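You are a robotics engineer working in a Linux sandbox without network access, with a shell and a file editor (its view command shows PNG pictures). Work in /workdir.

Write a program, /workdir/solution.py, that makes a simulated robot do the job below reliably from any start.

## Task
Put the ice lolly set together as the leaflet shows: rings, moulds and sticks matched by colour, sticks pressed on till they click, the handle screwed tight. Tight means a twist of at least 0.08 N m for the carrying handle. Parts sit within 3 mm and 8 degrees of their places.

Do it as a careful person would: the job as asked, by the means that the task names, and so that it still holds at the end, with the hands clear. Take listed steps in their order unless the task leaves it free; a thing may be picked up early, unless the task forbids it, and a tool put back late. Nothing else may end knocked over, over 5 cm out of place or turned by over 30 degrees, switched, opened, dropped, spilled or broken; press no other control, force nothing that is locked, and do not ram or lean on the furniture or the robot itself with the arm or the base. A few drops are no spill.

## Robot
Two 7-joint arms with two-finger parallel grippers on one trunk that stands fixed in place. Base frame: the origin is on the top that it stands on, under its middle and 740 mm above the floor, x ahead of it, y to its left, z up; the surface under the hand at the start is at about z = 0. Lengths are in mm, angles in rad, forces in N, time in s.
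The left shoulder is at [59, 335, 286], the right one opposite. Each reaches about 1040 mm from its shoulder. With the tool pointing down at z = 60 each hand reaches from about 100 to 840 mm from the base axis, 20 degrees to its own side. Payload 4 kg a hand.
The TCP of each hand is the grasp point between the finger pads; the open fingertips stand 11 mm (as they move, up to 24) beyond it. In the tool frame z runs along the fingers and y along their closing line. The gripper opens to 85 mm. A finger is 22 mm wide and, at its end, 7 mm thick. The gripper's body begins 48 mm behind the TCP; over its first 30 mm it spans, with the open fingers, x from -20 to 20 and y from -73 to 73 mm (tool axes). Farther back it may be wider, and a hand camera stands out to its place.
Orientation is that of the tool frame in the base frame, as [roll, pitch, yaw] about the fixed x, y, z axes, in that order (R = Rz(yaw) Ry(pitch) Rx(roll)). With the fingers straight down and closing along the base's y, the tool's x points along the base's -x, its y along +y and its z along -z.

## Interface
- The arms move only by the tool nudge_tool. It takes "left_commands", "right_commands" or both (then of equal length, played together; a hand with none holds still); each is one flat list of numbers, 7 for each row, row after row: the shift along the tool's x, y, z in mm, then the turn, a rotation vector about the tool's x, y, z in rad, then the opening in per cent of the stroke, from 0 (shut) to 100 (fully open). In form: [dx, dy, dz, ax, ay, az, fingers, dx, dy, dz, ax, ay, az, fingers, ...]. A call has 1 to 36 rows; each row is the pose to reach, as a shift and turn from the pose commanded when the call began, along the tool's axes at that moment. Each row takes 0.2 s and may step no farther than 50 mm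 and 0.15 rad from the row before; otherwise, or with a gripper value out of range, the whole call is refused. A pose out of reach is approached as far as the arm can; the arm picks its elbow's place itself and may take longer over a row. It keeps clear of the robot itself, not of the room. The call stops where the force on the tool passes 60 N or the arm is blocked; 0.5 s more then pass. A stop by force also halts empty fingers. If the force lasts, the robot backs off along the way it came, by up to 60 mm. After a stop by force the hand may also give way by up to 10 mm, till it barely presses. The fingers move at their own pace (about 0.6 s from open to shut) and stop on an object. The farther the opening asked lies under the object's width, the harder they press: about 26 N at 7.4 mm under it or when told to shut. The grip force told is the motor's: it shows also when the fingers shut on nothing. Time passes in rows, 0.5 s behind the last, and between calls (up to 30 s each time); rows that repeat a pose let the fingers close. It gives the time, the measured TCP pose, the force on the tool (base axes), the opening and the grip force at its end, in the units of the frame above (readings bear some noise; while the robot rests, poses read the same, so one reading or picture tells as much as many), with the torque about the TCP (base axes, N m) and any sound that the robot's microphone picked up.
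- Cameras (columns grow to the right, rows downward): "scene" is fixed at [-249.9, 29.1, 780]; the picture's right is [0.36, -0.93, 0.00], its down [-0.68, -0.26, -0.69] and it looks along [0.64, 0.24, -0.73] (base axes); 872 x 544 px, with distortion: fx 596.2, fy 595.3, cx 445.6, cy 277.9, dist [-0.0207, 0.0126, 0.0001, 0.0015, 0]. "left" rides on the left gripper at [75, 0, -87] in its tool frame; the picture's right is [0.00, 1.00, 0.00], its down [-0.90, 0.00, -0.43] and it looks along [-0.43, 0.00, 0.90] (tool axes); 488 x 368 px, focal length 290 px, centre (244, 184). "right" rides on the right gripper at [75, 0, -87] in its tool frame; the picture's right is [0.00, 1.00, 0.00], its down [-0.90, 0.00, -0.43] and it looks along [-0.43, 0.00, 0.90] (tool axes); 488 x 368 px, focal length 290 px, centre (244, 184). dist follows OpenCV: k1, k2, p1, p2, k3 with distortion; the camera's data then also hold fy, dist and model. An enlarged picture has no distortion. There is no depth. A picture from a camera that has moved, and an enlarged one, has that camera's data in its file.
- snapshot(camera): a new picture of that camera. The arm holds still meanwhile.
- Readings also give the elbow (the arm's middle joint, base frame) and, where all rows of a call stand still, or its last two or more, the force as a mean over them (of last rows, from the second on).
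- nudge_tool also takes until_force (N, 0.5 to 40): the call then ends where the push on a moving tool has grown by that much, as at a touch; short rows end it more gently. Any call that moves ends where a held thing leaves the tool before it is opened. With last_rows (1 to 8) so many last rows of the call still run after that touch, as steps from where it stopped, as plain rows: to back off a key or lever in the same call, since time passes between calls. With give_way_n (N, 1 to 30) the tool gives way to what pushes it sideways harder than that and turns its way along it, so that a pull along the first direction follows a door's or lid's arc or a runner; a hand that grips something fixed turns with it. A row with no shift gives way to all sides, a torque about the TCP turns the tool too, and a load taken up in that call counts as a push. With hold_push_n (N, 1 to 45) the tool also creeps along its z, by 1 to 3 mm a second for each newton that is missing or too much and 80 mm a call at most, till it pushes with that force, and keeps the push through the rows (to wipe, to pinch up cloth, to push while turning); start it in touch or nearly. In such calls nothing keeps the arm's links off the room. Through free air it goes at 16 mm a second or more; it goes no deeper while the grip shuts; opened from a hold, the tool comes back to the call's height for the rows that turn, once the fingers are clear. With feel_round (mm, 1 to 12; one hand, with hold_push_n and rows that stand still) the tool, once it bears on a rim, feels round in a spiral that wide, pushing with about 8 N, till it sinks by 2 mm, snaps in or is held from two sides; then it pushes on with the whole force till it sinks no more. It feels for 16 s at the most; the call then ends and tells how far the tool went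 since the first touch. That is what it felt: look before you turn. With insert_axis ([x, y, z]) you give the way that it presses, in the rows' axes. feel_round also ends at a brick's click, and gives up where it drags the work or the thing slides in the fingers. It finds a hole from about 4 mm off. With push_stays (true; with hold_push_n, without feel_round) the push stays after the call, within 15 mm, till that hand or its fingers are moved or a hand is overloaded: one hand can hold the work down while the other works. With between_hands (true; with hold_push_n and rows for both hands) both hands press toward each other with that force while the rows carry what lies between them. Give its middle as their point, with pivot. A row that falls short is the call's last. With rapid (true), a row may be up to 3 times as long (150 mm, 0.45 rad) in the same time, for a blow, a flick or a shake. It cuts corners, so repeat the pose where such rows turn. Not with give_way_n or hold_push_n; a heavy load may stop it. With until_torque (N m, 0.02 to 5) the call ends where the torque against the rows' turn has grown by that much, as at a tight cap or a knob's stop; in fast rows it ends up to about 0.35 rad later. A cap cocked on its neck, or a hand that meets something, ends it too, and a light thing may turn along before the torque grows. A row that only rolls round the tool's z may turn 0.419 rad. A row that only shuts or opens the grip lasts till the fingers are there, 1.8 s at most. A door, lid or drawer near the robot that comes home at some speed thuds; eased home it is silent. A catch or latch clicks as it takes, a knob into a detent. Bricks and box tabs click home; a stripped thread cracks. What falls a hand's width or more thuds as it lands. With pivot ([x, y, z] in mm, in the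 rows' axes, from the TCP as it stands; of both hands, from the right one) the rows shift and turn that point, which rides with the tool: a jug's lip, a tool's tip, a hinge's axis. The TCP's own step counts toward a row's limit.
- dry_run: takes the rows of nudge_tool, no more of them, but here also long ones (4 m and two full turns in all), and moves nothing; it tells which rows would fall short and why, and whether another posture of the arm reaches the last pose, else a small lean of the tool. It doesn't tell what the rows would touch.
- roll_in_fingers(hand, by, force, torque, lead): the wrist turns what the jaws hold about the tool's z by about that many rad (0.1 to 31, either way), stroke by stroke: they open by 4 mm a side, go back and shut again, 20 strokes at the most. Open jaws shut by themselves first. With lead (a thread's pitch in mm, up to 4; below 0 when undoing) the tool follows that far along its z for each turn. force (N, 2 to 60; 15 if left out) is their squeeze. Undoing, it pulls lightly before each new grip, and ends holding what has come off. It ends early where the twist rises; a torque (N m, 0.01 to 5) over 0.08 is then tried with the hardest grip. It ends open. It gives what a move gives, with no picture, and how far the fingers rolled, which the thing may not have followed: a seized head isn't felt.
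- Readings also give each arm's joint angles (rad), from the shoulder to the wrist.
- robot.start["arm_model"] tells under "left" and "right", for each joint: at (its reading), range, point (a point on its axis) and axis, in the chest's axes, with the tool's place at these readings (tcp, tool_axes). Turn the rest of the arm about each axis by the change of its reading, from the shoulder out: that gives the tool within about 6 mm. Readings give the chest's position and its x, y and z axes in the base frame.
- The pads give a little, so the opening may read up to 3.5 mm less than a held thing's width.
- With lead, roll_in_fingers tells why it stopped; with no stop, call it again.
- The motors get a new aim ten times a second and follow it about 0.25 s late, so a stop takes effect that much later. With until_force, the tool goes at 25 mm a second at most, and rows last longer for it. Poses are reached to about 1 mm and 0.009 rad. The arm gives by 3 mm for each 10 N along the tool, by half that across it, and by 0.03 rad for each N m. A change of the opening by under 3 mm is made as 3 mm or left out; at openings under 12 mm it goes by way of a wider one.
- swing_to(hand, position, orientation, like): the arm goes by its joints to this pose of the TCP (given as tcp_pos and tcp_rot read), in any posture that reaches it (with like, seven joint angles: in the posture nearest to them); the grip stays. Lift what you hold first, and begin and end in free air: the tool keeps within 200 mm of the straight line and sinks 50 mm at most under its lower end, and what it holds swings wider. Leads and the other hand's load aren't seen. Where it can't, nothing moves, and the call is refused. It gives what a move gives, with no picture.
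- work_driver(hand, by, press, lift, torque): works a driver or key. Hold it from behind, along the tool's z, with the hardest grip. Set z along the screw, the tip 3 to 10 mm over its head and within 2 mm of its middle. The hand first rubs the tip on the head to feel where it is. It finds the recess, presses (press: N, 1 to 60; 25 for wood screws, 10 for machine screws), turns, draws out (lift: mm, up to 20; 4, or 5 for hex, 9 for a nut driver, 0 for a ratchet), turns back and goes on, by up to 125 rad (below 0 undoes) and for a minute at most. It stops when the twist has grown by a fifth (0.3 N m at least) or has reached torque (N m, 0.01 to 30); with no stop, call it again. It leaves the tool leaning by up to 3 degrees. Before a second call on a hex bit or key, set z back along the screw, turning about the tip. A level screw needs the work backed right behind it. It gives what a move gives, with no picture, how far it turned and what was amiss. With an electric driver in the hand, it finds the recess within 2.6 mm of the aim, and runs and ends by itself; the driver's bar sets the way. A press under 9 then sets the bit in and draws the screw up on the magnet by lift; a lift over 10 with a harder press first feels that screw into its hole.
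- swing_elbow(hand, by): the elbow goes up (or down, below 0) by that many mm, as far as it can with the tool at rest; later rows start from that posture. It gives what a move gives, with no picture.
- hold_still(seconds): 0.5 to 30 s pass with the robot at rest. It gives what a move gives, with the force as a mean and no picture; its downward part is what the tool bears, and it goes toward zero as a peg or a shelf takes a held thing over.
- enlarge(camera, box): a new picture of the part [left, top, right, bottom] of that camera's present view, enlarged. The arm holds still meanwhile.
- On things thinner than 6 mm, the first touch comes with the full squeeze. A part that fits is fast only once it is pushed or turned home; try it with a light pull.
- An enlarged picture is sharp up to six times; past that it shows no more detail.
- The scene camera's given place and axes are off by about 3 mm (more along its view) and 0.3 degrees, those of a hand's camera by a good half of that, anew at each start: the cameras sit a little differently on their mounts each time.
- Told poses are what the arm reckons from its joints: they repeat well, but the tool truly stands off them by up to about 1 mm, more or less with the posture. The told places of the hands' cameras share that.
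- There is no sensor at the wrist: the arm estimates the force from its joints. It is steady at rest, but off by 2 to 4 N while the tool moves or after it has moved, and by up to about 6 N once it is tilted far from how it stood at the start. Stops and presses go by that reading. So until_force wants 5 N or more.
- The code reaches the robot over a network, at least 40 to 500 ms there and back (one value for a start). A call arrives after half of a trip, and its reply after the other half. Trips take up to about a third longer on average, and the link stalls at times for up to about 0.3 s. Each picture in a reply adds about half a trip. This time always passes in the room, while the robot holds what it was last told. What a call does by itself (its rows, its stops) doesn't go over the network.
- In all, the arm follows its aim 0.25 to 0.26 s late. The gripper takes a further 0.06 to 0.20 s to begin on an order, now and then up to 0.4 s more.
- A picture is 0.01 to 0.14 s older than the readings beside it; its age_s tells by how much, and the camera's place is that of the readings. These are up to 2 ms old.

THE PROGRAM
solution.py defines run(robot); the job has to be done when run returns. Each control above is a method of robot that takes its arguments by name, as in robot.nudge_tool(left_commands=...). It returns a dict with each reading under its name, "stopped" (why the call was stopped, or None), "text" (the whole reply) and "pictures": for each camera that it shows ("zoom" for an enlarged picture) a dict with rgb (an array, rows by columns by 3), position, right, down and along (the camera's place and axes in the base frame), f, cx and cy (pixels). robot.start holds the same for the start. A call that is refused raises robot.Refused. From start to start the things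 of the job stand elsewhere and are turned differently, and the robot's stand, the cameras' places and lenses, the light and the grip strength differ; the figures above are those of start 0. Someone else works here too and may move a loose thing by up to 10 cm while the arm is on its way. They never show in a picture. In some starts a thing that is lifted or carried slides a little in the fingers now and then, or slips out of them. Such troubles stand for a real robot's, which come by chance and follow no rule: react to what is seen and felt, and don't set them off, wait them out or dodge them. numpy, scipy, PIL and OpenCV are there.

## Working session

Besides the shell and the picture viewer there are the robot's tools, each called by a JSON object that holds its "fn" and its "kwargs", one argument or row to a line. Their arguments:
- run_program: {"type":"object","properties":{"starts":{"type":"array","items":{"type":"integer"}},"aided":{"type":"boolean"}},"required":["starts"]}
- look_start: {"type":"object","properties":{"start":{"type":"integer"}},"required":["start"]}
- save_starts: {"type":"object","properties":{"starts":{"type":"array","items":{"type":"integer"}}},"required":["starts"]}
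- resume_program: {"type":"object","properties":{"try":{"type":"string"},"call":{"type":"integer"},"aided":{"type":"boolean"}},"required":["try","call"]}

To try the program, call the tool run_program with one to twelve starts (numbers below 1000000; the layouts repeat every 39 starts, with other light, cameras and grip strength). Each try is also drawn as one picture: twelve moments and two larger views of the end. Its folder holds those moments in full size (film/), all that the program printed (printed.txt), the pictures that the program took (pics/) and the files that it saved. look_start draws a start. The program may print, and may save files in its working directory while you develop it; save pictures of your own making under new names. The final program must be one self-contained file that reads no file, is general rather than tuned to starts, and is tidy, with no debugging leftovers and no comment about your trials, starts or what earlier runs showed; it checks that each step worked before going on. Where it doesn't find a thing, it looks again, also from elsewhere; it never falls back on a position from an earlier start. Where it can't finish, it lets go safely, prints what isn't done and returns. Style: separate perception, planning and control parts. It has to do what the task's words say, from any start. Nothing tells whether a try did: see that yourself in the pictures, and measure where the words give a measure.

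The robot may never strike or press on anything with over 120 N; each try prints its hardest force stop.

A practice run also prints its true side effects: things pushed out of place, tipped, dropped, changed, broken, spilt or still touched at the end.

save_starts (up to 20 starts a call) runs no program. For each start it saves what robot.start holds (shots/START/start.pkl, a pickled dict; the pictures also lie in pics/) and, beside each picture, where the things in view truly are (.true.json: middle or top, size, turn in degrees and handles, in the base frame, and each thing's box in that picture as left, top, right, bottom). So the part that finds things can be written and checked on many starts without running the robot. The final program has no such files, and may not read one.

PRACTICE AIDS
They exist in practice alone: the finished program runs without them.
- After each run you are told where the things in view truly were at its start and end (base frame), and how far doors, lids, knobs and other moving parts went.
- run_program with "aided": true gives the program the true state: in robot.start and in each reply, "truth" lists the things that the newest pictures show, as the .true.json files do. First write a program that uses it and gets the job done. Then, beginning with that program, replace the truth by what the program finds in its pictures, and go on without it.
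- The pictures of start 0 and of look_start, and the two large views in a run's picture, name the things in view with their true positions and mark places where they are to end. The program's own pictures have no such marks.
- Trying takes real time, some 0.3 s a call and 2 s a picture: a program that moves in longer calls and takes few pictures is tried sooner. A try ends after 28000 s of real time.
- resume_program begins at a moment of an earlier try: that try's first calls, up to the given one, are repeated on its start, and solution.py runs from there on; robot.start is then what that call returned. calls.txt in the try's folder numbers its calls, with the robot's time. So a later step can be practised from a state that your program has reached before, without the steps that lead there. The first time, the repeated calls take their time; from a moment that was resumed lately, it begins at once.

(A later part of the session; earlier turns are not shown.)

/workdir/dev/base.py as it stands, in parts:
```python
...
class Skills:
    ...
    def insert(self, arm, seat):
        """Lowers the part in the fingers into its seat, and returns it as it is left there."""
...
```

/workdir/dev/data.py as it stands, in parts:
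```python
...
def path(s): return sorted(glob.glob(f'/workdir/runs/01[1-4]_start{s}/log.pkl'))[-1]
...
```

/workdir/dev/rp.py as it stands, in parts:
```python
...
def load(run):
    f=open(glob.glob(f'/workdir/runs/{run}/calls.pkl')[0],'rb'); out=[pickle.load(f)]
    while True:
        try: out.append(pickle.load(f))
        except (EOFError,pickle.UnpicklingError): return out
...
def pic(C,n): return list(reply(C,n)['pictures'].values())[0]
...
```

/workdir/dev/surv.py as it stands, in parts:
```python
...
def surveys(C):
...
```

```bash
cd /workdir && cat src/70_skills* src/80_job* 
```

```text
# ======================================================================================
# Control: the skills
# ======================================================================================

class Trouble(Exception):
    """A step didn't go as planned."""


class Surprise(Trouble):
    """The things aren't where they were thought to be."""


class Misfit(Surprise):
    """A part doesn't go into its seat as it is held."""


class Change(Trouble):
    """Something has shifted a little: it is known where to, but the step has to be planned anew."""


class Entry(NamedTuple):
    """How a part goes into its seat; the heights are those of its foot above its final place."""
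    rim: float                    # here it meets the opening
    sinking: tuple                # from there it sinks at least and at most so far if it has found it
    rest: float                   # here it stops by itself
    pushes: tuple                 # at the first attempt and at later ones


ENTRIES = {"mould": Entry(26, (7, 34), 0, (9, 9)), "stick": Entry(4, (2.5, 12), 0, (20, 28)),
           "handle": Entry(14, (5.5, 12.5), 5, (7, 7))}
# The places round the aim at which an opening is felt for, with a fresh look before each round.
PROBES = [np.zeros((1, 3)), np.vstack([np.zeros(3), 1.4 * heading(np.arange(6) * np.pi / 3)]),
          2.8 * heading(np.arange(10) * np.pi / 5)]
# Where the hands look at the table from: x, y and the direction of the look in degrees.
LOOKOUTS = {
    "left": [(300, 480, -30), (380, 620, -70), (570, 560, -130), (420, 440, -140), (340, 270, -175), (590, 330, 160),
             (520, 330, 80), (330, 330, 60)],
    "right": [(270, 130, -10), (240, -60, 10), (260, -150, -60), (380, -90, -130), (340, 60, -180), (390, -60, 110),
              (230, 60, 110)],
}
FAR_LOOKOUTS = {"left": [(300, 520, 170), (420, 720, 20), (560, 600, 45), (680, 450, 10)],
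                "right": [(180, 170, -150), (160, -180, 150)]}
LOOKOUT_HEIGHT = 380.0
GUARD = 12.0                      # a push that ends a move which isn't meant to touch anything
CLEARANCE = 18.0                  # a part is lined up this high over the opening of its seat
SCREW_PUSH = 12.0
YIELDING = 0.15                   # mm that a turning hand gives way for each N from the side
TIGHT = 0.15                      # the twist asked for, with a margin
MOST_TURNING = 40.0


def tool_for(arm, goal):
    """The tool's pose, turned as little as may be, at which the part in the fingers is placed like the goal."""
    tool = arm.pose
    rot = rotation_onto(tool.rot @ arm.held.axis, goal.axis) @ tool.rot
    return Pose(goal.pose.pos - rot @ arm.held.pose.pos, rot)


class Skills:
    """What the robot can do to the scene; each skill checks its outcome and keeps the scene up to date."""

    def __init__(self, rig, scene, planner):
        self.rig, self.scene, self.planner = rig, scene, planner
        self.eyes = {hand: Eye() for hand in HANDS}

    # ---------------------------------------------------------------- moving and looking

    def travel(self, arm, tool, joints):
        """Takes a hand through free air to a pose, in about the posture given."""
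        joints = joints if (exact := arm.kinematics.solve(tool, joints)) is None else exact
        for stride in (0.9, 0.6, 0.4, 0.3, 0.2):
            route = self.planner.route(arm.hand, joints, arm.balls())
            if route is None:
                raise Trouble("no clear way for the arm")
            stops = [q for a, b in zip(route, route[1:])
                     for q in np.linspace(a, b, int(np.abs(b - a)[:6].max() / stride) + 2)[1:]]
            for q in stops:
                stopped = arm.swing(tool if q is stops[-1] else arm.kinematics.forward(q), q)
                self.check_grip(arm)
                if stopped and not stopped.startswith("refused"):
                    raise Surprise(f"the arm was stopped: {stopped}")
                if stopped or not arm.kinematics.alike(arm.joints, q):
                    break
            else:
                return
        raise Trouble("the arm can't take the way planned")

    def park(self, arm):
        parked = PARKED[arm.hand]
        if not arm.kinematics.alike(arm.joints, parked):
            self.travel(arm, arm.kinematics.forward(parked), parked)

    def begin_with(self, hand):
        self.park(self.rig.arms[other_hand(hand)])
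        return self.rig.arms[hand]

    def move(self, arm, goal, step=20.0, **options):
        """A straight move that is meant to touch nothing."""
        stopped = arm.glide(goal, step, **options)
        self.check_grip(arm)
        if stopped:
            raise Surprise(f"the hand was stopped: {stopped}")

    @contextmanager
    def way_back(self, arm, way):
        """If what is done within goes wrong, the hand comes out along this way, as far as where it began."""
        start = arm.commanded.pos
        try:
            yield
        except Trouble:
            arm.glide(arm.commanded.shifted(way * (way @ (start - arm.commanded.pos))), 15)
            raise

    def look(self, arm):
        picture = self.rig.robot.snapshot(camera=arm.hand)["pictures"][arm.hand]
        return View(picture, self.eyes[arm.hand], arm.pose, arm.width)

    def look_past_load(self, arm):
        """A picture of the scene, after the place of any part in the fingers has been checked in it."""
        view = self.look(arm)
        if arm.held:
            arm.held = check_held(arm.held, view, arm.pose, self.scene.solids())
            view.open *= view.beside(arm.held.carried(arm.pose).solids, margin=1.5)
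        return view

    def survey(self, stray, wide):
        """Looks the table over, if wide to its far ends, from places that stray so many mm and degrees from the usual."""
        views = []
        for hand in HANDS:
            arm, mine, lookouts = self.begin_with(hand), [], LOOKOUTS[hand] + wide * FAR_LOOKOUTS[hand]
            for x, y, direction in lookouts + stray * self.planner.rng.uniform(-1, 1, (len(lookouts), 3)):
                height = LOOKOUT_HEIGHT + (50 if arm.held else 0)
                tool = Pose(np.array([x, y, height]), pointing_down(np.radians(direction + 180)))
                if (joints := self.planner.posture(hand, tool)) is not None:
                    self.travel(arm, tool, joints)
                    mine.append(self.look_past_load(arm))
            if self.eyes[hand].wood is None:
                self.eyes[hand].balance(mine)
            views += mine
        held = [arm.held.carried(arm.pose) for arm in self.rig.arms.values() if arm.held]
        return self.scene.take_in(views, list(self.eyes.values()), held, wide)

    # ---------------------------------------------------------------- taking and letting go

    def check_grip(self, arm):
        if arm.held and arm.width < 4:
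            name, arm.held = arm.held.name, None
            raise Surprise(f"the {name} slipped out of the fingers")

    def grasp(self, access):
        """Shuts the fingers on a part, looking at it on the way there; returns the arm and the part as seen."""
        arm, part, views = self.begin_with(access.hand), access.part, []
        arm.set_fingers(access.opening)
        self.travel(arm, access.tool.backed(STANDOFF), access.backed)
        with self.way_back(arm, -access.tool.rot[:, 2]):
            for distance in (45, 0):
                views.append(self.look(arm))
                part = self.scene.check_part(part, views)
                if part is None:
                    raise Surprise(f"the {access.part.name} isn't where it was")
                if part.offset_from(access.part) > 9:
                    raise Change(f"the {part.name} lies differently")
                goal = arm.aim_for(access.tool_at(part).backed(distance))
                if not arm.can_glide(goal):
                    raise Trouble(f"the hand can't get to the {part.name}")
                self.move(arm, goal, until_force=GUARD)
            arm.set_fingers(0)
            if abs(arm.width - access.hold.width) > 4:
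                arm.set_fingers(access.opening)
                raise Surprise(f"the fingers didn't close well on the {part.name}")
        return arm, part

    def take(self, access):
        arm, part = self.grasp(access)
        self.scene.parts.remove(part)
        arm.held = part.carried(arm.pose.inverse())
        lifted = arm.commanded.shifted(STANDOFF * access.way)
        if arm.glide(arm.commanded.shifted(STANDOFF / 2 * access.way), 5, until_force=20) and arm.width > 4:
            self.let_go(arm, access.opening, arm.held.carried(arm.pose))
            raise Surprise(f"the {part.name} doesn't come away")
        arm.glide(lifted, 20)
        self.check_grip(arm)
        self.look_past_load(arm)

    def shove(self, shove):
        """Pushes a part away with the shut fingers; where it ends has to be seen afterwards."""
        arm = self.begin_with(shove.hand)
        arm.set_fingers(0)
        self.travel(arm, shove.tool.backed(STANDOFF), shove.backed)
        part = self.scene.check_part(shove.part, [self.look(arm)])
        if part is None or part.offset_from(shove.part) > 9:
            raise Surprise(f"the {shove.part.name} isn't where it was")
        with self.way_back(arm, -shove.tool.rot[:, 2]):
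            self.move(arm, arm.aim_for(shove.tool.shifted(part.middle - shove.part.middle)), until_force=GUARD)
        arm.glide(arm.commanded.shifted(shove.by), 4, until_force=8)
        self.move(arm, arm.commanded.shifted(-5 * unit(shove.by)))
        self.move(arm, arm.commanded.backed(STANDOFF), 15)

    def let_go(self, arm, opening, part=None):
        """Opens the fingers and draws the hand back; part is what it held, as it is left."""
        arm.held = None
        if part:
            self.scene.parts.append(part)
        arm.set_fingers(opening)
        self.move(arm, arm.commanded.backed(STANDOFF), 15)

    def put(self, transfer):
        """Puts the part in the fingers where a transfer has it end."""
        access = transfer.put
        arm = self.begin_with(access.hand)
        self.travel(arm, access.tool.shifted(STANDOFF * access.way), access.lifted)
        with self.way_back(arm, access.way):
            part = self.insert(arm, transfer.seat) if transfer.seat else self.set_down(arm, access.part)
        self.let_go(arm, access.opening, part)
        found = self.scene.check_part(part, [self.look(arm)])
        if found is None or (transfer.seat and found.offset_from(part) > 8):
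            raise Surprise(f"the {part.name} isn't where it was put")

    def check_load(self, arm):
        """As look_past_load, for a step that has been planned for the part as it sat in the fingers."""
        before, view = arm.held, self.look_past_load(arm)
        if arm.held.offset_from(before) > 5:
            raise Change(f"the {before.name} has slid in the fingers")
        return view

    def set_down(self, arm, rest):
        """Lowers the part in the fingers till it touches the table; returns it as it is left."""
        self.check_load(arm)
        tool = arm.aim_for(tool_for(arm, rest))
        self.move(arm, tool.shifted(25 * UP), until_force=GUARD)
        arm.glide(tool.shifted(-7 * UP), 1.0, until_force=5)
        self.check_grip(arm)
        return rest

    # ---------------------------------------------------------------- seating

    def insert(self, arm, seat):
        """Lowers the part in the fingers into its seat, and returns it as it is left there."""
        entry, hover = ENTRIES[seat.kind], arm.commanded.pos
        for attempt, probes in enumerate(PROBES):
            if self.close_in(arm, seat) and self.feel_for(arm, seat, probes, entry.pushes[attempt > 0]):
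                part = self.scene.seated(seat)
                return part.placed(part.pose.shifted(entry.rest * UP))
            self.move(arm, arm.commanded.shifted((hover - arm.commanded.pos) * UP))
        raise Misfit(f"the {arm.held.name} doesn't go into its place")

    def close_in(self, arm, seat):
        """Brings the part in the fingers just over its seat, with a look before and after; tells whether it got there."""
        views = [self.check_load(arm)]
        self.check_stand(views)
        tool = arm.aim_for(tool_for(arm, self.scene.seated(seat)))
        if arm.glide(tool.shifted((ENTRIES[seat.kind].rim + CLEARANCE) * UP), until_force=GUARD):
            self.check_grip(arm)
            return False
        self.check_stand([*views, self.check_load(arm)])
        return True

    def check_stand(self, views):
        before = self.scene.stand
        if not self.scene.check_stand(views):
            raise Surprise("the stand isn't where it was")
        if self.scene.stand.offset_from(before) > 12:
            raise Change("the stand has moved")

    def feel_for(self, arm, seat, probes, push):
        """Pushes the part down at one place round its seat after another; tells whether it went in."""
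        entry, goal = ENTRIES[seat.kind], self.scene.seated(seat)
        tool, rim, clear = arm.aim_for(tool_for(arm, goal)), entry.rim, entry.rim + CLEARANCE

        def touch_down(place):
            """The height of the part's foot where it bears on something, or None."""
            self.move(arm, tool.shifted(place + clear * UP), 3)
            self.rig.sounds.clear()
            lowest = rim - entry.sinking[1] - 3 - 0.35 * push
            touched = arm.glide(tool.shifted(place + lowest * UP), 1.5, until_force=push)
            self.check_grip(arm)
            return (arm.held.carried(arm.pose).pose.pos - goal.pose.pos)[2] if touched else None

        if seat.kind == "handle":             # it sinks so little that the stud's top is felt first, off the middle
            rim = touch_down(6 * tool.rot[:, 1])
            if rim is None or abs(rim - entry.rim) > 10:
                return False
            clear = rim + 5
        for probe in probes:
            self.move(arm, arm.commanded.shifted((tool.pos + clear * UP - arm.commanded.pos) * UP), 3)
            height = touch_down(probe)
            if seat.kind == "stick" and self.rig.heard("snap", "click"):
                self.scene.fastened.add(seat)
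                return True
            if height is None or rim - height > entry.sinking[0]:
                return height is not None and rim - height < entry.sinking[1]
            clear = max(height, rim) + 5
        return False

    def press(self, access, seat):
        """Takes a stick that stands in its mould from the top, and presses it home."""
        arm, _ = self.grasp(access)
        start = arm.commanded
        arm.glide(start.shifted(-18 * UP), 1.5, until_force=32)
        arm.glide(start.shifted(-2 * UP), 3)
        self.let_go(arm, access.opening)
        self.scene.fastened.add(seat)

    def screw(self, access, seat):
        """Turns the handle down stroke by stroke till it is tight."""
        arm, handle = self.grasp(access)
        arm.set_fingers(access.opening)
        back, forth = self.planner.free_roll(arm.hand, arm.balls(), handle)
        slack = []                # readings of the twist with no load on the wrist
        for _ in range(8):
            arm.roll(back / 8)
            slack.append(arm.twist)
        start, turned = arm.pose, 0.0
        while turned < MOST_TURNING and seat not in self.scene.fastened:
            arm.set_fingers(0)
            if abs(arm.width - access.hold.width) > 4:
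                break
            if self.stroke(arm, forth - back, slack):
                self.scene.fastened.add(seat)
            arm.set_fingers(access.opening)
            turned += max(arm.rolled_from(start), 0.5)
            arm.roll(-arm.rolled_from(start))
            arm.glide(arm.aim_for(start.shifted(-min(THREAD_PITCH * turned / (2 * np.pi), 5) * UP)))
        self.let_go(arm, access.opening)
        if seat not in self.scene.fastened:
            raise Surprise("the handle didn't get tight")

    def stroke(self, arm, angle, slack):
        """Turns the handle by steps, short ones where it stiffens; tells whether it is tight.

        The readings scatter, so what they show beyond the twist wanted is summed up till there is no doubt."""
        start, excess = arm.pose, 0.0
        for _ in range(30):
            twist = self.bear_and_turn(arm, 0.08 if excess else 0.4)
            excess = max(excess + twist - np.median(slack) - TIGHT, 0.0)
            if not excess:
                slack.append(twist)
            sliding_off = arm.pose.pos[2] < start.pos[2] - 6
            if excess > 0.4 or sliding_off or arm.rolled_from(start) > angle - (0 if excess else 0.3):
                break
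        return excess > 0.4

    def bear_and_turn(self, arm, angle):
        """Turns the hand, bearing down so that the stand stays put and yielding sideways; returns the twist left."""
        aside = YIELDING * arm.read("contact_force") @ arm.pose.rot[:, :2]
        arm.play(np.outer([0.5, 1, 1, 1], [*aside, 0, 0, 0, angle]), hold_push_n=SCREW_PUSH, push_stays=True)
        return arm.twist

    # ---------------------------------------------------------------- ending

    def put_down_here(self, arm):
        """Lowers the part in the fingers straight down till it touches something, and lets it go."""
        lowest = arm.held.carried(arm.pose).skin()[:, 2].min()
        arm.glide(arm.commanded.shifted(-(lowest + 3) * UP), 3, until_force=5)
        self.let_go(arm, arm.width + 15)


# ======================================================================================
# The job
# ======================================================================================

class Job:
    """Works out the next step from the state of the scene, does it, and looks again after any trouble."""

    MOST_STEPS, MOST_SURVEYS = 120, 20
    PATIENCE = 4                  # so many dead ends are looked into before a step is left unfinished

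    def __init__(self, robot):
        self.rig = Rig(robot)
        self.scene = Scene([arm.kinematics.column for arm in self.rig.arms.values()])
        self.planner = Planner(self.scene, self.rig.arms)
        self.skills = Skills(self.rig, self.scene, self.planner)
        self.transfer = None      # the one under way
        self.surveys, self.dead_ends, self.doubtful = 0, 0, True

    def missing(self):
        """What remains to be done, in words."""
        if len(self.scene.fixtures) < len(FIXTURES):
            return [f"the {kind} wasn't found" for kind in FIXTURES if kind not in self.scene.fixtures]
        occupants = self.scene.occupants()
        return [f"a {self.scene.seated(seat).name} is " + ("not fastened" if seat in occupants else "not in its place")
                for seat in SEATS if seat not in occupants or (seat.kind != "mould" and seat not in self.scene.fastened)]

    def survey(self):
        self.surveys += 1
        self.doubtful = not self.skills.survey(stray=0 if self.surveys == 1 else 25, wide=self.dead_ends > 0)

    @contextmanager
    def trying(self, access):
        """If what is done by this access goes wrong, another is preferred from then on."""
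        try:
            yield
        except Trouble as trouble:
            if not isinstance(trouble, Change):
                self.planner.shun(access)
            raise

    def step(self):
        """Does one step; tells whether there was any to do."""
        holding = [arm for arm in self.rig.arms.values() if arm.held]
        if holding:
            onward = self.planner.onward(self.transfer, holding[0].held)
            if onward is None:
                raise Surprise("no place for the part in the fingers")
            self.transfer = onward
            with self.trying(onward.put):
                self.skills.put(onward)
            return True
        for seat, part in self.scene.occupants().items():
            if seat.kind != "mould" and seat not in self.scene.fastened and (access := self.planner.from_the_top(part)):
                with self.trying(access):
                    (self.skills.press if seat.kind == "stick" else self.skills.screw)(access, seat)
                return True
        self.transfer = self.planner.next_transfer(skipping=self.dead_ends > self.PATIENCE)
        if self.transfer:
            with self.trying(self.transfer.take):
                self.skills.take(self.transfer.take)
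        return self.transfer is not None

    def loosen(self):
        """At a dead end, a part that can't be taken is pushed out into the open; in any case the table is looked over."""
        self.dead_ends += 1
        self.doubtful = True
        if shove := self.planner.next_shove():
            with self.trying(shove):
                self.skills.shove(shove)

    def work(self):
        for arm in self.rig.arms.values():
            arm.glide(arm.pose.shifted((LOOKOUT_HEIGHT + 10 - arm.pose.pos[2]) * UP))
        for _ in range(self.MOST_STEPS):
            try:
                if self.doubtful:
                    if self.surveys == self.MOST_SURVEYS:
                        return
                    self.survey()
                elif not self.step():
                    if not self.missing() or self.dead_ends > 2 * self.PATIENCE:
                        return
                    self.loosen()
            except Trouble as trouble:
                print(f"Trouble: {trouble}")
                self.doubtful |= isinstance(trouble, Surprise)
                if isinstance(trouble, Misfit):
                    self.transfer = replace(self.transfer, put=None, seat=None)

    def finish(self):
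        """Leaves both hands empty and clear of the work."""
        for arm in self.rig.arms.values():
            with suppress(Trouble):
                if arm.held:
                    self.skills.put_down_here(arm)
                self.skills.park(arm)


def run(robot):
    job = Job(robot)
    job.work()
    job.finish()
    print("Not done: " + "; ".join(job.missing()) if job.missing() else "The set is put together.")
```

```bash
cd /workdir && cat dev/debug.py dev/t14.py dev/data.py dev/surv.py dev/sm.sh dev/build.py
```

```text
# ---- development hooks
import pickle, time, traceback, resource
cv2.setNumThreads(1)
np.set_printoptions(suppress=True, linewidth=250)
_N={'stand':'lolly stand','leaflet':'lolly leaflet','stick board':'stick board','mould board':'mould board','mould':'lolly mould','stick':'lolly stick','handle':'carrying handle'}
class Recorder:
    def __init__(s, robot):
        s.r=robot; s.start=robot.start; s.Refused=robot.Refused; s.f=open('calls.pkl','wb'); s.truth=[]; s.t=0; s.n=0
        pickle.dump({k:v for k,v in robot.start.items() if k!='pictures'},s.f)
    def __getattr__(s, name):
        def call(**kw):
            s.n+=1
            if s.t>_LIMIT or _TROUBLES[0]>_MOST: raise SystemError('dev abort')
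            try: r=getattr(s.r,name)(**kw)
            except s.Refused as e:
                pickle.dump((name,kw,str(e)),s.f); print(f'   #{s.n} REFUSED',name,str(e)[:300]); raise
            c=dict(r); c['pictures']={k:{**v,'rgb':cv2.imencode('.png',v['rgb'])[1]} for k,v in (r.get('pictures') or {}).items()}
            pickle.dump((name,kw,c),s.f); s.f.flush()
            if r.get('pictures') and r.get('truth') is not None: s.truth=r['truth']
            s.t=r.get('t',s.t)
            if name=='dry_run':
                if 'fall short' in r['text']: print('   dry',r['text'][:300])
            elif name!='snapshot':
                h=kw.get('hand') or ('left' if 'left_commands' in kw else 'right')
                extra=[l[:160] for l in r['text'].split('\n') if not l.startswith(('left','right','chest','t:','truth'))]
                o={k:v for k,v in kw.items() if k not in('hand','position','orientation','like','left_commands','right_commands')}
                print(f"   #{s.n} {s.t:.0f}s {name[:5]} {h[0]}",r[h+'_tcp_pos'],'F',r[h+'_contact_force'],'Mz',r[h+'_moment'][2],'w',r[h+'_grip_width'],*([o] if o else []),*extra)
            return r
        return call
def _err(thing):
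    c=[np.array(t['centre']) for t in _R.truth if t['name']==_N[thing.kind]]
    m=thing.middle if thing.kind in PROFILES else thing.pose.pos+22*UP
    return min((m-x for x in c),key=norm).round(1) if c else None
def _hook(owner,name,after):
    f=owner[name] if isinstance(owner,dict) else getattr(owner,name)
    def g(*a,**k):
        t=time.process_time(); r=f(*a,**k); after(r,time.process_time()-t,*a); return r
    if isinstance(owner,dict): owner[name]=g
    else: setattr(owner,name,g)
def _tr(t): return t and f"{t.take.part.name} {t.take.part.middle.round()} tilt{np.degrees(np.arccos(t.take.part.axis[2])):.0f} {t.take.hand} slant{np.degrees(t.take.hold.slant):.0f} w{t.take.hold.width} open{t.take.opening:.0f} -> {tuple(t.seat) if t.seat else t.put.part.middle.round()} cost {t.take.cost:.1f}+{t.put.cost:.1f}"
_hook(Planner,'next_transfer',lambda r,dt,*a: print(f'PLAN {_R.t:.0f}s ({dt:.0f}s)',_tr(r),flush=True))
_hook(Planner,'onward',lambda r,dt,*a: print(f' onward ({dt:.0f}s)',_tr(r)))
_hook(Scene,'take_in',lambda r,dt,s,*a: print(f'SURVEY {_R.t:.0f}s ({dt:.0f}s)',r,len(s.parts),'seated',len(s.occupants()) if r else 0,[f'{p.name} {p.support:.2f}' for p in s.parts if p.support<0.75],f'{resource.getrusage(0).ru_maxrss//1024}MB'))
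_hook(Scene,'check_part',lambda r,dt,s,p,*a: print('  part',p.name,f'({dt:.1f}s)',*(('sup',round(r.support,2),'moved',(r.middle-p.middle).round(1),'err',_err(r)) if r else ('NOT SEEN',_err(p)))))
_hook(Scene,'check_stand',lambda r,dt,s,*a: print('  stand',r,s.stand.pose.pos.round(1),round(np.degrees(np.arctan2(s.stand.pose.rot[1,0],s.stand.pose.rot[0,0])),1),'sup',round(s.stand.support,2),'err',_err(s.stand)))
_hook(globals(),'fit',lambda r,dt,*a: r and len(a)>1 and _SUP.append(r[0].support))
_SUP=[]
_hook(Scene,'shows',lambda r,dt,s,seat,v: print('  shows',tuple(seat),r,round(_SUP[-1],2)))
_hook(globals(),'check_held',lambda r,dt,h,v,tool,ar: print('  held',f'({dt:.1f}s)',*(('sup',round(r.support,2),'foot',r.pose.pos.round(1),'moved',(r.pose.pos-h.pose.pos).round(1),'axis',r.axis.round(3),'err',_err(r.carried(tool))) if r else ('NOT SEEN',))))
_LIMIT,_MOST,_TROUBLES=2300,9,[0]
def _count(self,*a): _TROUBLES[0]+=not isinstance(self,Change); Exception.__init__(self,*a)
Trouble.__init__=_count
_run=run
def run(robot):
    global _R
    _R=Recorder(robot); import builtins; log=open('log.txt','w')
    globals()['print']=lambda *a,**k: builtins.print(*a,file=log,flush=True)
    try: _run(_R)
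    except Exception: print(traceback.format_exc()); builtins.print('EXCEPTION')
    print(f'END {_R.t:.0f}s cpu {time.process_time():.0f}s')
import sys,time; sys.path.insert(0,'dev')
import data,base as B
from base import *
def balls(w,held=None):
    c,r=gripper_balls(round(w))
    if held: k=held.skin(); c=np.vstack([c,k]); r=np.concatenate([r,np.full(len(k),2.)])
    return c,r
for s in map(int,sys.argv[1:]):
    sc,arms=data.world(s,B); pl=Planner(sc,arms); o=[]; t0=time.time(); tr=0; L=0
    for h in HANDS: arms[h].joints=PARKED[h]
    def go(h,q,b):
        global tr,L
        t=time.time(); r=pl.route(h,q,b); tr+=time.time()-t
        if r is None:
            sp=pl.space(h,sc.solids()); e=np.array([arms[h].joints,q]); o.append(f'NOROUTE {h} {e.round(2).tolist()} {sp.arm_gaps(e,b).round()} {sp.link_gaps(e).round()} {[arms[h].kinematics.forward(x).pos.round().tolist() for x in e]}')
        else: L+=sum(0.75+np.abs(a-b).max()/0.35 for a,b in zip(r,r[1:]))
        arms[h].joints=q
    for n in range(25):
        t=pl.next_transfer(False)
        if not t: break
        h=t.take.hand; p=t.take.part; oh=other_hand(h)
        if np.abs(arms[oh].joints-PARKED[oh]).max()>0.01: go(oh,PARKED[oh],balls(30))
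        go(h,t.take.backed,balls(t.take.opening)); sc.parts.remove(p); arms[h].joints=t.take.lifted
        held=p.carried(t.take.tool.inverse()); go(h,t.put.lifted,balls(t.take.hold.width,held)); arms[h].joints=t.put.backed
        sc.parts.append(p.placed(t.put.part.pose))
        if t.cost>3.5 or not t.seat:
            o.append(f"{p.kind[0]}{h[0].upper()}{np.degrees(t.take.hold.slant):.0f}"+('' if t.seat else f'>({t.put.part.middle[0]:.0f},{t.put.part.middle[1]:.0f})')+f":{t.take.cost:.1f}+{t.put.cost:.1f}")
    print(s,len(sc.occupants()),f'n{n} {time.time()-t0:.0f}s/{tr:.0f}s swing{L:.0f}',*o,*[f'LEFT {p.name}{p.middle.round()} t{np.degrees(np.arccos(p.axis[2])):.0f} e{pl.effort_for(p,sc.solids(p)):.1f}' for p in sc.loose()],flush=True)
    if '-v' in __import__('os').environ.get('V',''):
        for p in sc.loose():
            so=sc.solids(p); T=pl.takes(p,all_holds(p.kind),so); print([(t.hand[0],round(np.degrees(t.hold.slant)),t.hold.width,round(t.cost,1)) for t in T])
            seat=pl.seats_for(p)[0]; g=sc.seated(seat); print(g.pose.pos.round())
            print('puts',sorted({(h[0],round(np.degrees(k.slant))) for h,k in pl.accesses(g,all_holds(p.kind),so,sift=True)}))
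            for r in pl.rests(p,so):
                f=pl.transfer(T,r,so); on=pl.takes(r,all_holds(p.kind),so)
                print(r.middle.round(),r.axis.round(1),f and round(f.cost,1),sorted({(t.hand[0],round(np.degrees(t.hold.slant))) for t in on if abs(t.hold.slant)<1.4 and t.hold.width>12}))
import pickle, glob, json, numpy as np
def path(s): return sorted(glob.glob(f'/workdir/runs/01[1-4]_start{s}/log.pkl'))[-1]
def log(s): return pickle.load(open(path(s),'rb'))
def start(s): return pickle.load(open(f'/workdir/shots/{s}/start.pkl','rb'))
def truth(s):
    out={}
    for e in log(s):
        for t in e['truth'] or []:
            out[(t['name'],tuple(t['centre']))]=t
    for c in ['scene','left','right']:
        for t in json.load(open(f'/workdir/shots/{s}/pics/000_{c}.true.json'))['things']:
            out.setdefault((t['name'],tuple(t['centre'])),t)
    res=[]
    for k,t in sorted(out.items()):
        if not any(r['name']==t['name'] and np.linalg.norm(np.subtract(r['centre'],t['centre']))<4 for r in res): res.append(t)
    return res
def views(s,B):
    from scipy.spatial.transform import Rotation
    eyes={h:B.Eye() for h in B.HANDS}; out=[]
    for e in log(s)[:15]:
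        h=e['hand']; r=e['readings']
        out.append(B.View(e['pic'],eyes[h],B.Pose(np.array(r[h+'_tcp_pos']),Rotation.from_euler('xyz',r[h+'_tcp_rot']).as_matrix()),r[h+'_grip_width']))
    for e in eyes.values(): e.balance([v for v in out if v.eye is e])
    return out,eyes
def world(s,B):
    import types
    st=start(s); chest=B.Pose(np.array(st['chest position']),np.array(st['chest axes']).T)
    arms={h:types.SimpleNamespace(hand=h,kinematics=B.Kinematics(st['arm_model'][h],chest),joints=np.array(st[h+'_joint angles'])) for h in B.HANDS}
    sc=B.Scene([a.kinematics.column for a in arms.values()]); d=pickle.load(open(f'/workdir/v/scene{s}.pkl','rb'))
    sc.fixtures={k:B.Thing(k,'pale',B.Pose(*v)) for k,v in d['fixtures'].items()}
    sc.parts=[B.Thing(k,c,B.Pose(p,r)) for k,c,p,r in d['parts']]
    p,r,h=d['wall']; sc.surroundings=[B.TABLE,B.Box(B.Pose(p,r),h,None),*[B.Balls(*b) for b in d['clutter']]]; sc.bare=d['bare']
    sc.parts=[sc.settled(p,p) for p in sc.parts]
    return sc,arms
"""surveys of a run, independent of the code that made them"""
import sys; sys.path.insert(0,'/workdir/dev')
import rp,numpy as np,cv2,base as B
from base import *
cv2.setNumThreads(1); np.set_printoptions(suppress=True,linewidth=200)
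N={'stand':'lolly stand','leaflet':'lolly leaflet','stick board':'stick board','mould board':'mould board','mould':'lolly mould','stick':'lolly stick','handle':'carrying handle'}
def tool(r,h): return Pose(np.array(r[h+'_tcp_pos']),Rotation.from_euler('xyz',r[h+'_tcp_rot']).as_matrix())
def surveys(C):
    out=[];cur=[];last=None
    for n in range(1,len(C)):
        name,kw,r=C[n]
        if isinstance(r,str): continue
        if name=='snapshot':
            h=kw['camera']; t=tool(last,h)
            ok=t.rot[2,2]<-0.995 and min(abs(t.pos[2]-380),abs(t.pos[2]-430))<4
            if cur and (not ok or (h=='left' and cur[-1][1]=='right')):
                if len(cur)>9: out.append(cur)
                cur=[]
            if ok: cur.append((n,h,t,last[h+'_grip_width']))
        elif name!='dry_run': last=r
    if len(cur)>9: out.append(cur)
    return out
def views(C,S,eyes):
    V=[View(rp.pic(C,n),eyes[h],t,w) for n,h,t,w in S]
    for e in eyes.values():
        if e.wood is None: e.balance([v for v in V if v.eye is e])
    return V
def truth(C,S):
    res=[]
    for n,*_ in S[::-1]:
        for t in C[n][2].get('truth') or []:
            if not any(r['name']==t['name'] and norm(np.subtract(r['centre'],t['centre']))<6 for r in res): res.append(t)
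    return res
def new_scene(): return Scene([Turned(axial_pose((59,y,0)),COLUMN,None) for y in (335,-335)])
def report(sc,TT):
    s=[]
    for k,f in sc.fixtures.items():
        t=[t for t in TT if t['name']==N[k]]
        if t and k!='leaflet':
            e=norm((f.pose.pos-t[0]['centre'])[:2]); a=(np.degrees(np.arctan2(f.pose.rot[1,0],f.pose.rot[0,0]))-t[0]['yaw']+90)%180-90
            if k=='stick board': a=(np.degrees(np.arctan2(f.pose.rot[1,0],f.pose.rot[0,0]))-t[0]['yaw']+180)%360-180
            if e>2.5 or abs(a)>2: s.append(f'[{k} e{e:.0f} a{a:.0f} s{f.support:.2f}]')
    def err(p): return min([norm(p.middle-t['centre']) for t in TT if t['name']==N[p.kind]],default=999)
    s+=[f'{p.name}{p.middle.round()} e{err(p):.0f} s{p.support:.2f}' for p in sc.parts if err(p)>5]
    s+=[f"MISS {t['name'][-6:]}{t['centre']} t{t['tilt']}" for t in TT if t['name'] in('lolly mould','lolly stick','carrying handle') and min([norm(p.middle-t['centre']) for p in sc.parts],default=99)>5]
    s+=[f'H e{err(p):.1f} s{p.support:.2f}' for p in sc.parts if p.kind=='handle']
    return ' '.join(s)
if __name__=='__main__':
    for a in sys.argv[1:]:
        run,_,which=a.rstrip('w').partition(':'); C=rp.load(run); SS=surveys(C); eyes={h:Eye() for h in HANDS}; views(C,SS[0],eyes)
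        for k in ([int(x) for x in which.split(',')] if which else [0]):
            sc=new_scene(); ok=sc.take_in(views(C,SS[k],eyes),list(eyes.values()),[],"w" in a); print(run[4:],f'{k}/{len(SS)}',ok,len(sc.parts),report(sc,truth(C,SS[k])),flush=True)
#!/bin/bash
# summary of troubles
for r in "$@"; do echo "== $r"; grep -E '^(SURVEY|Trouble|END|Not|The set|[A-Za-z]*Error)' runs/$r/log.txt | sed -e "s/'[a-z ]* 0.00',* *//g" -e 's/ [0-9]*MB//' | dev/lg.sh 130; done
import glob,sys
src=''.join(open(f).read() for f in sorted(glob.glob('/workdir/src/*.py')))
open('/workdir/dev/base.py','w').write(src)
if len(sys.argv)>1:
    open('/workdir/solution.py','w').write(src+''.join('\n'+open(f).read() for f in sys.argv[1:] if f!='-'))
```

```bash
cd /workdir && export OMP_NUM_THREADS=1 OPENBLAS_NUM_THREADS=1 && python3 dev/build.py && (timeout 560 python3 dev/t14.py $(seq 0 2 38) > /tmp/t14a.txt 2>&1 & timeout 560 python3 dev/t14.py $(seq 1 2 37) > /tmp/t14b.txt 2>&1; wait); sort -n /tmp/t14a.txt /tmp/t14b.txt | cut -c1-260
```

```text
0 13 n17 56s/4s swing219 sR-120>(260,480):0.9+1.3 sR60>(280,-160):1.7+1.6 sL-120>(260,480):5.3+2.3 hR-90>(280,-160):1.9+0.4
1 13 n15 42s/2s swing151 sL-120>(280,620):1.0+1.4 sR120>(180,480):0.5+0.4 sL75:3.4+2.1
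2 13 n17 92s/2s swing181 sL-120>(280,620):1.4+0.9 sL0:2.8+1.2 sL105>(280,620):0.1+0.4 sL75:3.4+1.9 sL150>(280,620):2.0+0.5 sL75:3.6+2.0 hL105>(280,620):1.2+0.9
3 13 n15 41s/2s swing148 sL120>(440,520):1.7+0.7 hR-105>(540,-320):0.3+0.3
4 13 n14 14s/3s swing155 sL-75>(360,620):5.5+0.3 hR-60:3.5+1.5
5 13 n14 12s/2s swing124 sL-120>(220,620):0.9+1.0
6 13 n15 43s/2s swing164 sR105>(240,420):3.7+0.4 hR60>(140,-160):8.2+0.6
7 13 n14 11s/2s swing172 sR-60:2.7+2.4 sR120>(280,520):0.8+0.9 hR-60:2.0+2.1
8 13 n16 69s/2s swing205 sL-60:4.5+1.1 sR105>(240,500):1.4+0.6 sL75:4.6+2.2 sL-105>(240,540):1.2+1.1 sR-60>(340,-140):3.9+2.0 hR-60:1.1+1.3
9 13 n17 98s/12s swing228 mL90>(320,580):0.2+0.1 mL-120>(320,580):2.5+0.5 sR75:0.5+2.5 sR75>(360,-80):2.2+0.4 NOROUTE left [[-0.85, -0.25, 0.0, 1.65, 0.0, 1.7, 0.0], [1.53, 1.0, -0.42, 1.48, 0.8, 1.7, -2.46]] [30. 24.] [60. 29.] [[205.0, 493.0, 438.0], [159.0,
10 13 n16 44s/3s swing169 sL120>(300,620):1.1+0.8 sR-120>(180,500):6.5+0.8 hR-105>(300,-80):0.5+0.6
11 13 n14 8s/2s swing152 sL105>(340,620):2.5+1.0
12 13 n18 63s/4s swing221 sL105>(360,620):1.1+0.8 sL105>(420,-60):1.3+0.6 sR-120>(240,500):1.2+0.7 sR105>(240,500):0.2+0.5 sL75:3.5+2.6 hL90>(360,620):0.6+0.6
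13 13 n16 137s/4s swing208 sL105>(200,500):2.0+0.7 sR105>(220,480):2.8+0.8 sR-120>(220,480):0.4+0.9 sL75:3.5+2.0 hR-60:3.0+1.2
14 13 n14 17s/1s swing121 sL75:4.0+3.0 hR75>(340,-140):1.4+0.2
15 13 n16 78s/3s swing161 sR105>(160,540):3.5+0.9 sR75>(280,-80):3.2+0.9 hR90>(280,-80):0.8+0.1 hR-60:1.0+1.5
16 13 n16 94s/2s swing172 mL-45:2.0+0.8 sL-75:4.2+1.7 sR60>(180,-120):2.2+2.6 sL-135>(360,620):0.2+0.2 sL-75:3.5+1.7 hL-90>(360,620):0.9+0.8
17 13 n17 71s/3s swing213 sL120>(320,580):1.2+1.1 sL75>(320,580):0.8+0.6 sR75>(460,240):4.2+0.6 hR75>(460,240):0.7+0.7
18 13 n16 42s/4s swing208 sR-105>(520,-340):1.1+0.7 sL105>(440,520):1.2+0.5 sR-120>(500,-340):1.8+1.0
```

```bash
cd /workdir && grep '^9 ' /tmp/t14b.txt; export OMP_NUM_THREADS=1 OPENBLAS_NUM_THREADS=1 && (timeout 575 python3 dev/t14.py $(seq 20 2 38) > /tmp/t14c.txt 2>&1 & timeout 575 python3 dev/t14.py $(seq 19 2 37) > /tmp/t14d.txt 2>&1; wait); sort -n /tmp/t14c.txt /tmp/t14d.txt | cut -c1-360
```

```text
9 13 n17 98s/12s swing228 mL90>(320,580):0.2+0.1 mL-120>(320,580):2.5+0.5 sR75:0.5+2.5 sR75>(360,-80):2.2+0.4 NOROUTE left [[-0.85, -0.25, 0.0, 1.65, 0.0, 1.7, 0.0], [1.53, 1.0, -0.42, 1.48, 0.8, 1.7, -2.46]] [30. 24.] [60. 29.] [[205.0, 493.0, 438.0], [159.0, -52.0, 115.0]] sL-60>(360,-80):4.0+1.4 hR-60:3.8+1.2
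19 13 n15 170s/2s swing149 sL90>(340,580):0.8+1.9 sR-105>(240,-100):3.3+1.6 hR-60:4.0+1.1
20 13 n14 45s/3s swing136 sR105>(240,500):3.7+0.5 hR-60:6.6+1.5
21 13 n16 92s/3s swing190 sR-120>(520,240):1.4+1.2 sR-60>(420,-120):1.6+1.4 sL-120>(400,600):0.4+0.2 sL-75:3.5+1.7 hR-60:4.1+1.6
22 13 n15 21s/2s swing157 sL-75:3.1+1.7 sR-120>(440,300):1.6+1.0 hL-105>(440,300):0.5+0.6
23 13 n15 48s/2s swing165 sL105>(360,620):4.1+4.2 hL-105>(360,620):1.2+0.5
24 13 n14 18s/3s swing150 sL-75:2.8+2.8 hL90>(360,620):0.9+0.4 hL-60:0.9+2.8
25 13 n15 41s/2s swing207 mR0:3.2+0.3 sR-105>(260,480):1.4+0.6 sR105>(260,480):0.7+4.0 hR-45:5.7+0.7
26 13 n15 70s/3s swing148 sL-75:3.6+2.2 sL75>(360,620):3.3+0.7 hL90>(360,620):2.0+0.7
27 13 n15 23s/2s swing176 sL-120>(460,520):1.0+0.8 sL120>(460,520):1.2+1.1
28 13 n17 76s/3s swing205 sL105>(360,620):1.2+1.0 sL-30:1.7+1.3 sL0:1.3+2.3 sR120>(220,520):2.1+0.9 sL135>(360,620):2.1+0.2 sL75:3.5+2.1 hL105>(360,620):2.6+0.8
29 13 n17 26s/3s swing203 mL90>(440,540):0.3+0.1 sL-120>(440,540):1.1+1.0 sR-75>(80,140):1.0+0.8 sR-120>(560,-160):1.1+0.7
30 13 n17 75s/4s swing187 mL-120>(300,620):4.8+0.5 sL-75>(300,620):1.6+0.2 sL-75>(300,620):2.1+0.7 sL135>(300,620):0.6+0.4 sL-75:4.0+1.9 hR-60:2.9+1.2
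31 13 n16 60s/3s swing170 sL-120>(360,620):1.0+1.8 sR-120>(460,240):2.4+1.1 sR105>(460,240):5.9+0.7
32 13 n16 12s/2s swing138 sL-120>(400,580):1.1+0.6 sL75>(400,580):2.2+0.1 hL-105>(400,580):0.5+0.8
33 13 n15 66s/2s swing168 sR-105>(240,480):1.3+0.8 sL-105>(360,620):0.2+0.3 sL-75:3.4+1.8 hR-60:3.5+1.2
34 13 n15 23s/4s swing170 sL120>(360,620):1.0+0.9 sR120>(240,500):1.6+0.7 hR-60:5.6+1.9
36 13 n15 37s/2s swing135 sL75:4.5+2.1 sL-90>(340,620):1.5+0.4 sL-120>(340,620):0.8+0.7 hR-45:5.4+2.5
38 13 n15 95s/2s swing151 sR105>(460,220):2.8+0.4 sL120>(460,220):3.2+0.9 hR-60:3.5+1.3
```

```bash
cd /workdir && export OMP_NUM_THREADS=1 OPENBLAS_NUM_THREADS=1 && cat dev/t6.py; (timeout 560 python3 dev/surv.py 022_start61:0,1,2,3w 022_start45:0,1,2 022_start39 022_start43 022_start51 > /tmp/sa.txt 2>&1 & timeout 560 python3 dev/surv.py 022_start75:0,1,2,3,4,5w 022_start55 022_start74 > /tmp/sb.txt 2>&1; wait); cat /tmp/sa.txt /tmp/sb.txt | cut -c1-400
```

```text
import sys,time,pickle; sys.path.insert(0,'dev')
import data,cv2,numpy as np, base as B
from base import *
cv2.setNumThreads(1)
N={'stand':'lolly stand','leaflet':'lolly leaflet','stick board':'stick board','mould board':'mould board','mould':'lolly mould','stick':'lolly stick','handle':'carrying handle'}
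for s in map(int,sys.argv[1:]):
    views,eyes=data.views(s,B); TT=data.truth(s); T={t['name']:t for t in TT}
    t0=time.time(); sc=Scene([Turned(axial_pose((59,y,0)),COLUMN,None) for y in (335,-335)])
    sc.take_in(views,list(eyes.values()),[],False); t3=time.time()
    pickle.dump(dict(fixtures={k:(v.pose.pos,v.pose.rot) for k,v in sc.fixtures.items()},parts=[(p.kind,p.colour,p.pose.pos,p.pose.rot) for p in sc.parts],
      wall=(sc.surroundings[1].pose.pos,sc.surroundings[1].pose.rot,sc.surroundings[1].half),clutter=[(b.centres,b.radii) for b in sc.surroundings[2:]],bare=sc.bare),open(f'v/scene{s}.pkl','wb'))
    def err(p): return min(norm(p.middle-t['centre']) for t in TT if t['name']==N[p.kind])
    ps=sc.parts; e=np.array([err(p) for p in ps])
    bad=[f'{p.name}{p.middle.round()} e{x:.0f} s{p.support:.2f}' for p,x in zip(ps,e) if x>5]
    miss=[(t['name'],t['centre'],t['tilt']) for t in TT if t['name'] in('lolly mould','lolly stick','carrying handle') and min(norm(p.middle-t['centre']) for p in ps)>5]
    w=sc.surroundings[1]; n=w.pose.rot[:,1]
    print(s,f'{len(ps)} e{np.median(e):.1f} wall {np.degrees(np.arctan2(n[1],n[0])):.0f} {w.pose.pos@n-w.half[1]:.0f} bare {len(sc.bare)} clutter',[(len(b.centres),*b.centres.mean(0)[:2].round().tolist()) for b in sc.surroundings[2:]],*bad,*miss,flush=True)
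start61 0/14 True 13 [mould board e3 a0 s0.93] H e1.6 s0.94
start61 1/14 True 13 [mould board e3 a0 s0.96] H e1.3 s0.93
start61 2/14 True 13 [mould board e3 a0 s0.91] handle[788. 316.  58.] e66 s0.56 MISS handle[811.0, 275.0, 13.0] t87 H e65.5 s0.56
start61 3/14 True 13 [mould board e3 a0 s0.93] H e3.3 s0.83
start45 0/11 True 13 H e1.5 s0.87
start45 1/11 True 13 H e1.7 s0.90
start45 2/11 True 13 H e1.5 s0.87
start39 0/3 True 13 H e1.7 s0.90
start43 0/1 True 13 H e3.1 s0.91
start75 0/16 True 13 H e1.8 s0.92
start75 1/16 True 13 H e1.6 s0.89
start75 2/16 True 13 H e1.4 s0.94
start75 3/16 True 13 handle[924. 443.  59.] e604 s0.49 MISS handle[359.0, 228.0, 66.0] t42 H e604.5 s0.49
start75 4/16 True 13 handle[752. 620.  43.] e555 s0.50 MISS handle[359.0, 228.0, 66.0] t42 H e555.3 s0.50
start75 5/16 True 13 handle[935. 460.  69.] e621 s0.65 MISS handle[359.0, 228.0, 66.0] t42 H e621.3 s0.65
start55 0/1 True 13 H e2.1 s0.93
start74 0/3 True 13 H e1.6 s0.83
```

```bash
cd /workdir && export OMP_NUM_THREADS=1 OPENBLAS_NUM_THREADS=1 && cat dev/rp.py && cat > /tmp/m.py <<'E'
import sys; sys.path.insert(0,'/workdir/dev')
import rp,surv,cv2,numpy as np
C=rp.load(sys.argv[1]); SS=surv.surveys(C); S=SS[int(sys.argv[2])]
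ims=[rp.pic(C,n)['rgb'] for n,*_ in S]
while len(ims)%4: ims.append(np.zeros_like(ims[0]))
M=np.vstack([np.hstack(ims[i:i+4]) for i in range(0,len(ims),4)])
cv2.imwrite('/workdir/v/a.png',M[...,::-1])
E
python3 /tmp/m.py 022_start75 3
```

```text
import pickle,cv2,numpy as np,glob
def load(run):
    f=open(glob.glob(f'/workdir/runs/{run}/calls.pkl')[0],'rb'); out=[pickle.load(f)]
    while True:
        try: out.append(pickle.load(f))
        except (EOFError,pickle.UnpicklingError): return out
def reply(C,n):
    r=dict(C[n][2]); r['pictures']={k:{**v,'rgb':cv2.imdecode(v['rgb'],1)} for k,v in r['pictures'].items()}; return r
def pic(C,n): return list(reply(C,n)['pictures'].values())[0]
def mont(C,ns,out='/workdir/v/a.png',w=4,scale=1):
    ims=[cv2.resize(pic(C,n)['rgb'][...,::-1].copy(),None,fx=scale,fy=scale,interpolation=cv2.INTER_CUBIC) for n in ns]
    for n,i in zip(ns,ims): cv2.putText(i,str(n),(5,20),0,0.7,(0,255,255),2)
    while len(ims)%w: ims.append(ims[0]*0)
    cv2.imwrite(out,np.vstack([np.hstack(ims[i:i+w]) for i in range(0,len(ims),w)]))
class Done(Exception): pass
class Replay:
    class Refused(Exception): pass
    def __init__(s,C,stop=None): s.C=C; s.start=C[0]; s.n=0; s.stop=stop or len(C)-1
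    def __getattr__(s,name):
        def call(**kw):
            s.n+=1
            if s.n>s.stop: raise Done
            assert s.C[s.n][0]==name,(s.n,name,s.C[s.n][0])
            if isinstance(s.C[s.n][2],str): raise s.Refused(s.C[s.n][2])
            return reply(s.C,s.n)
        return call
```

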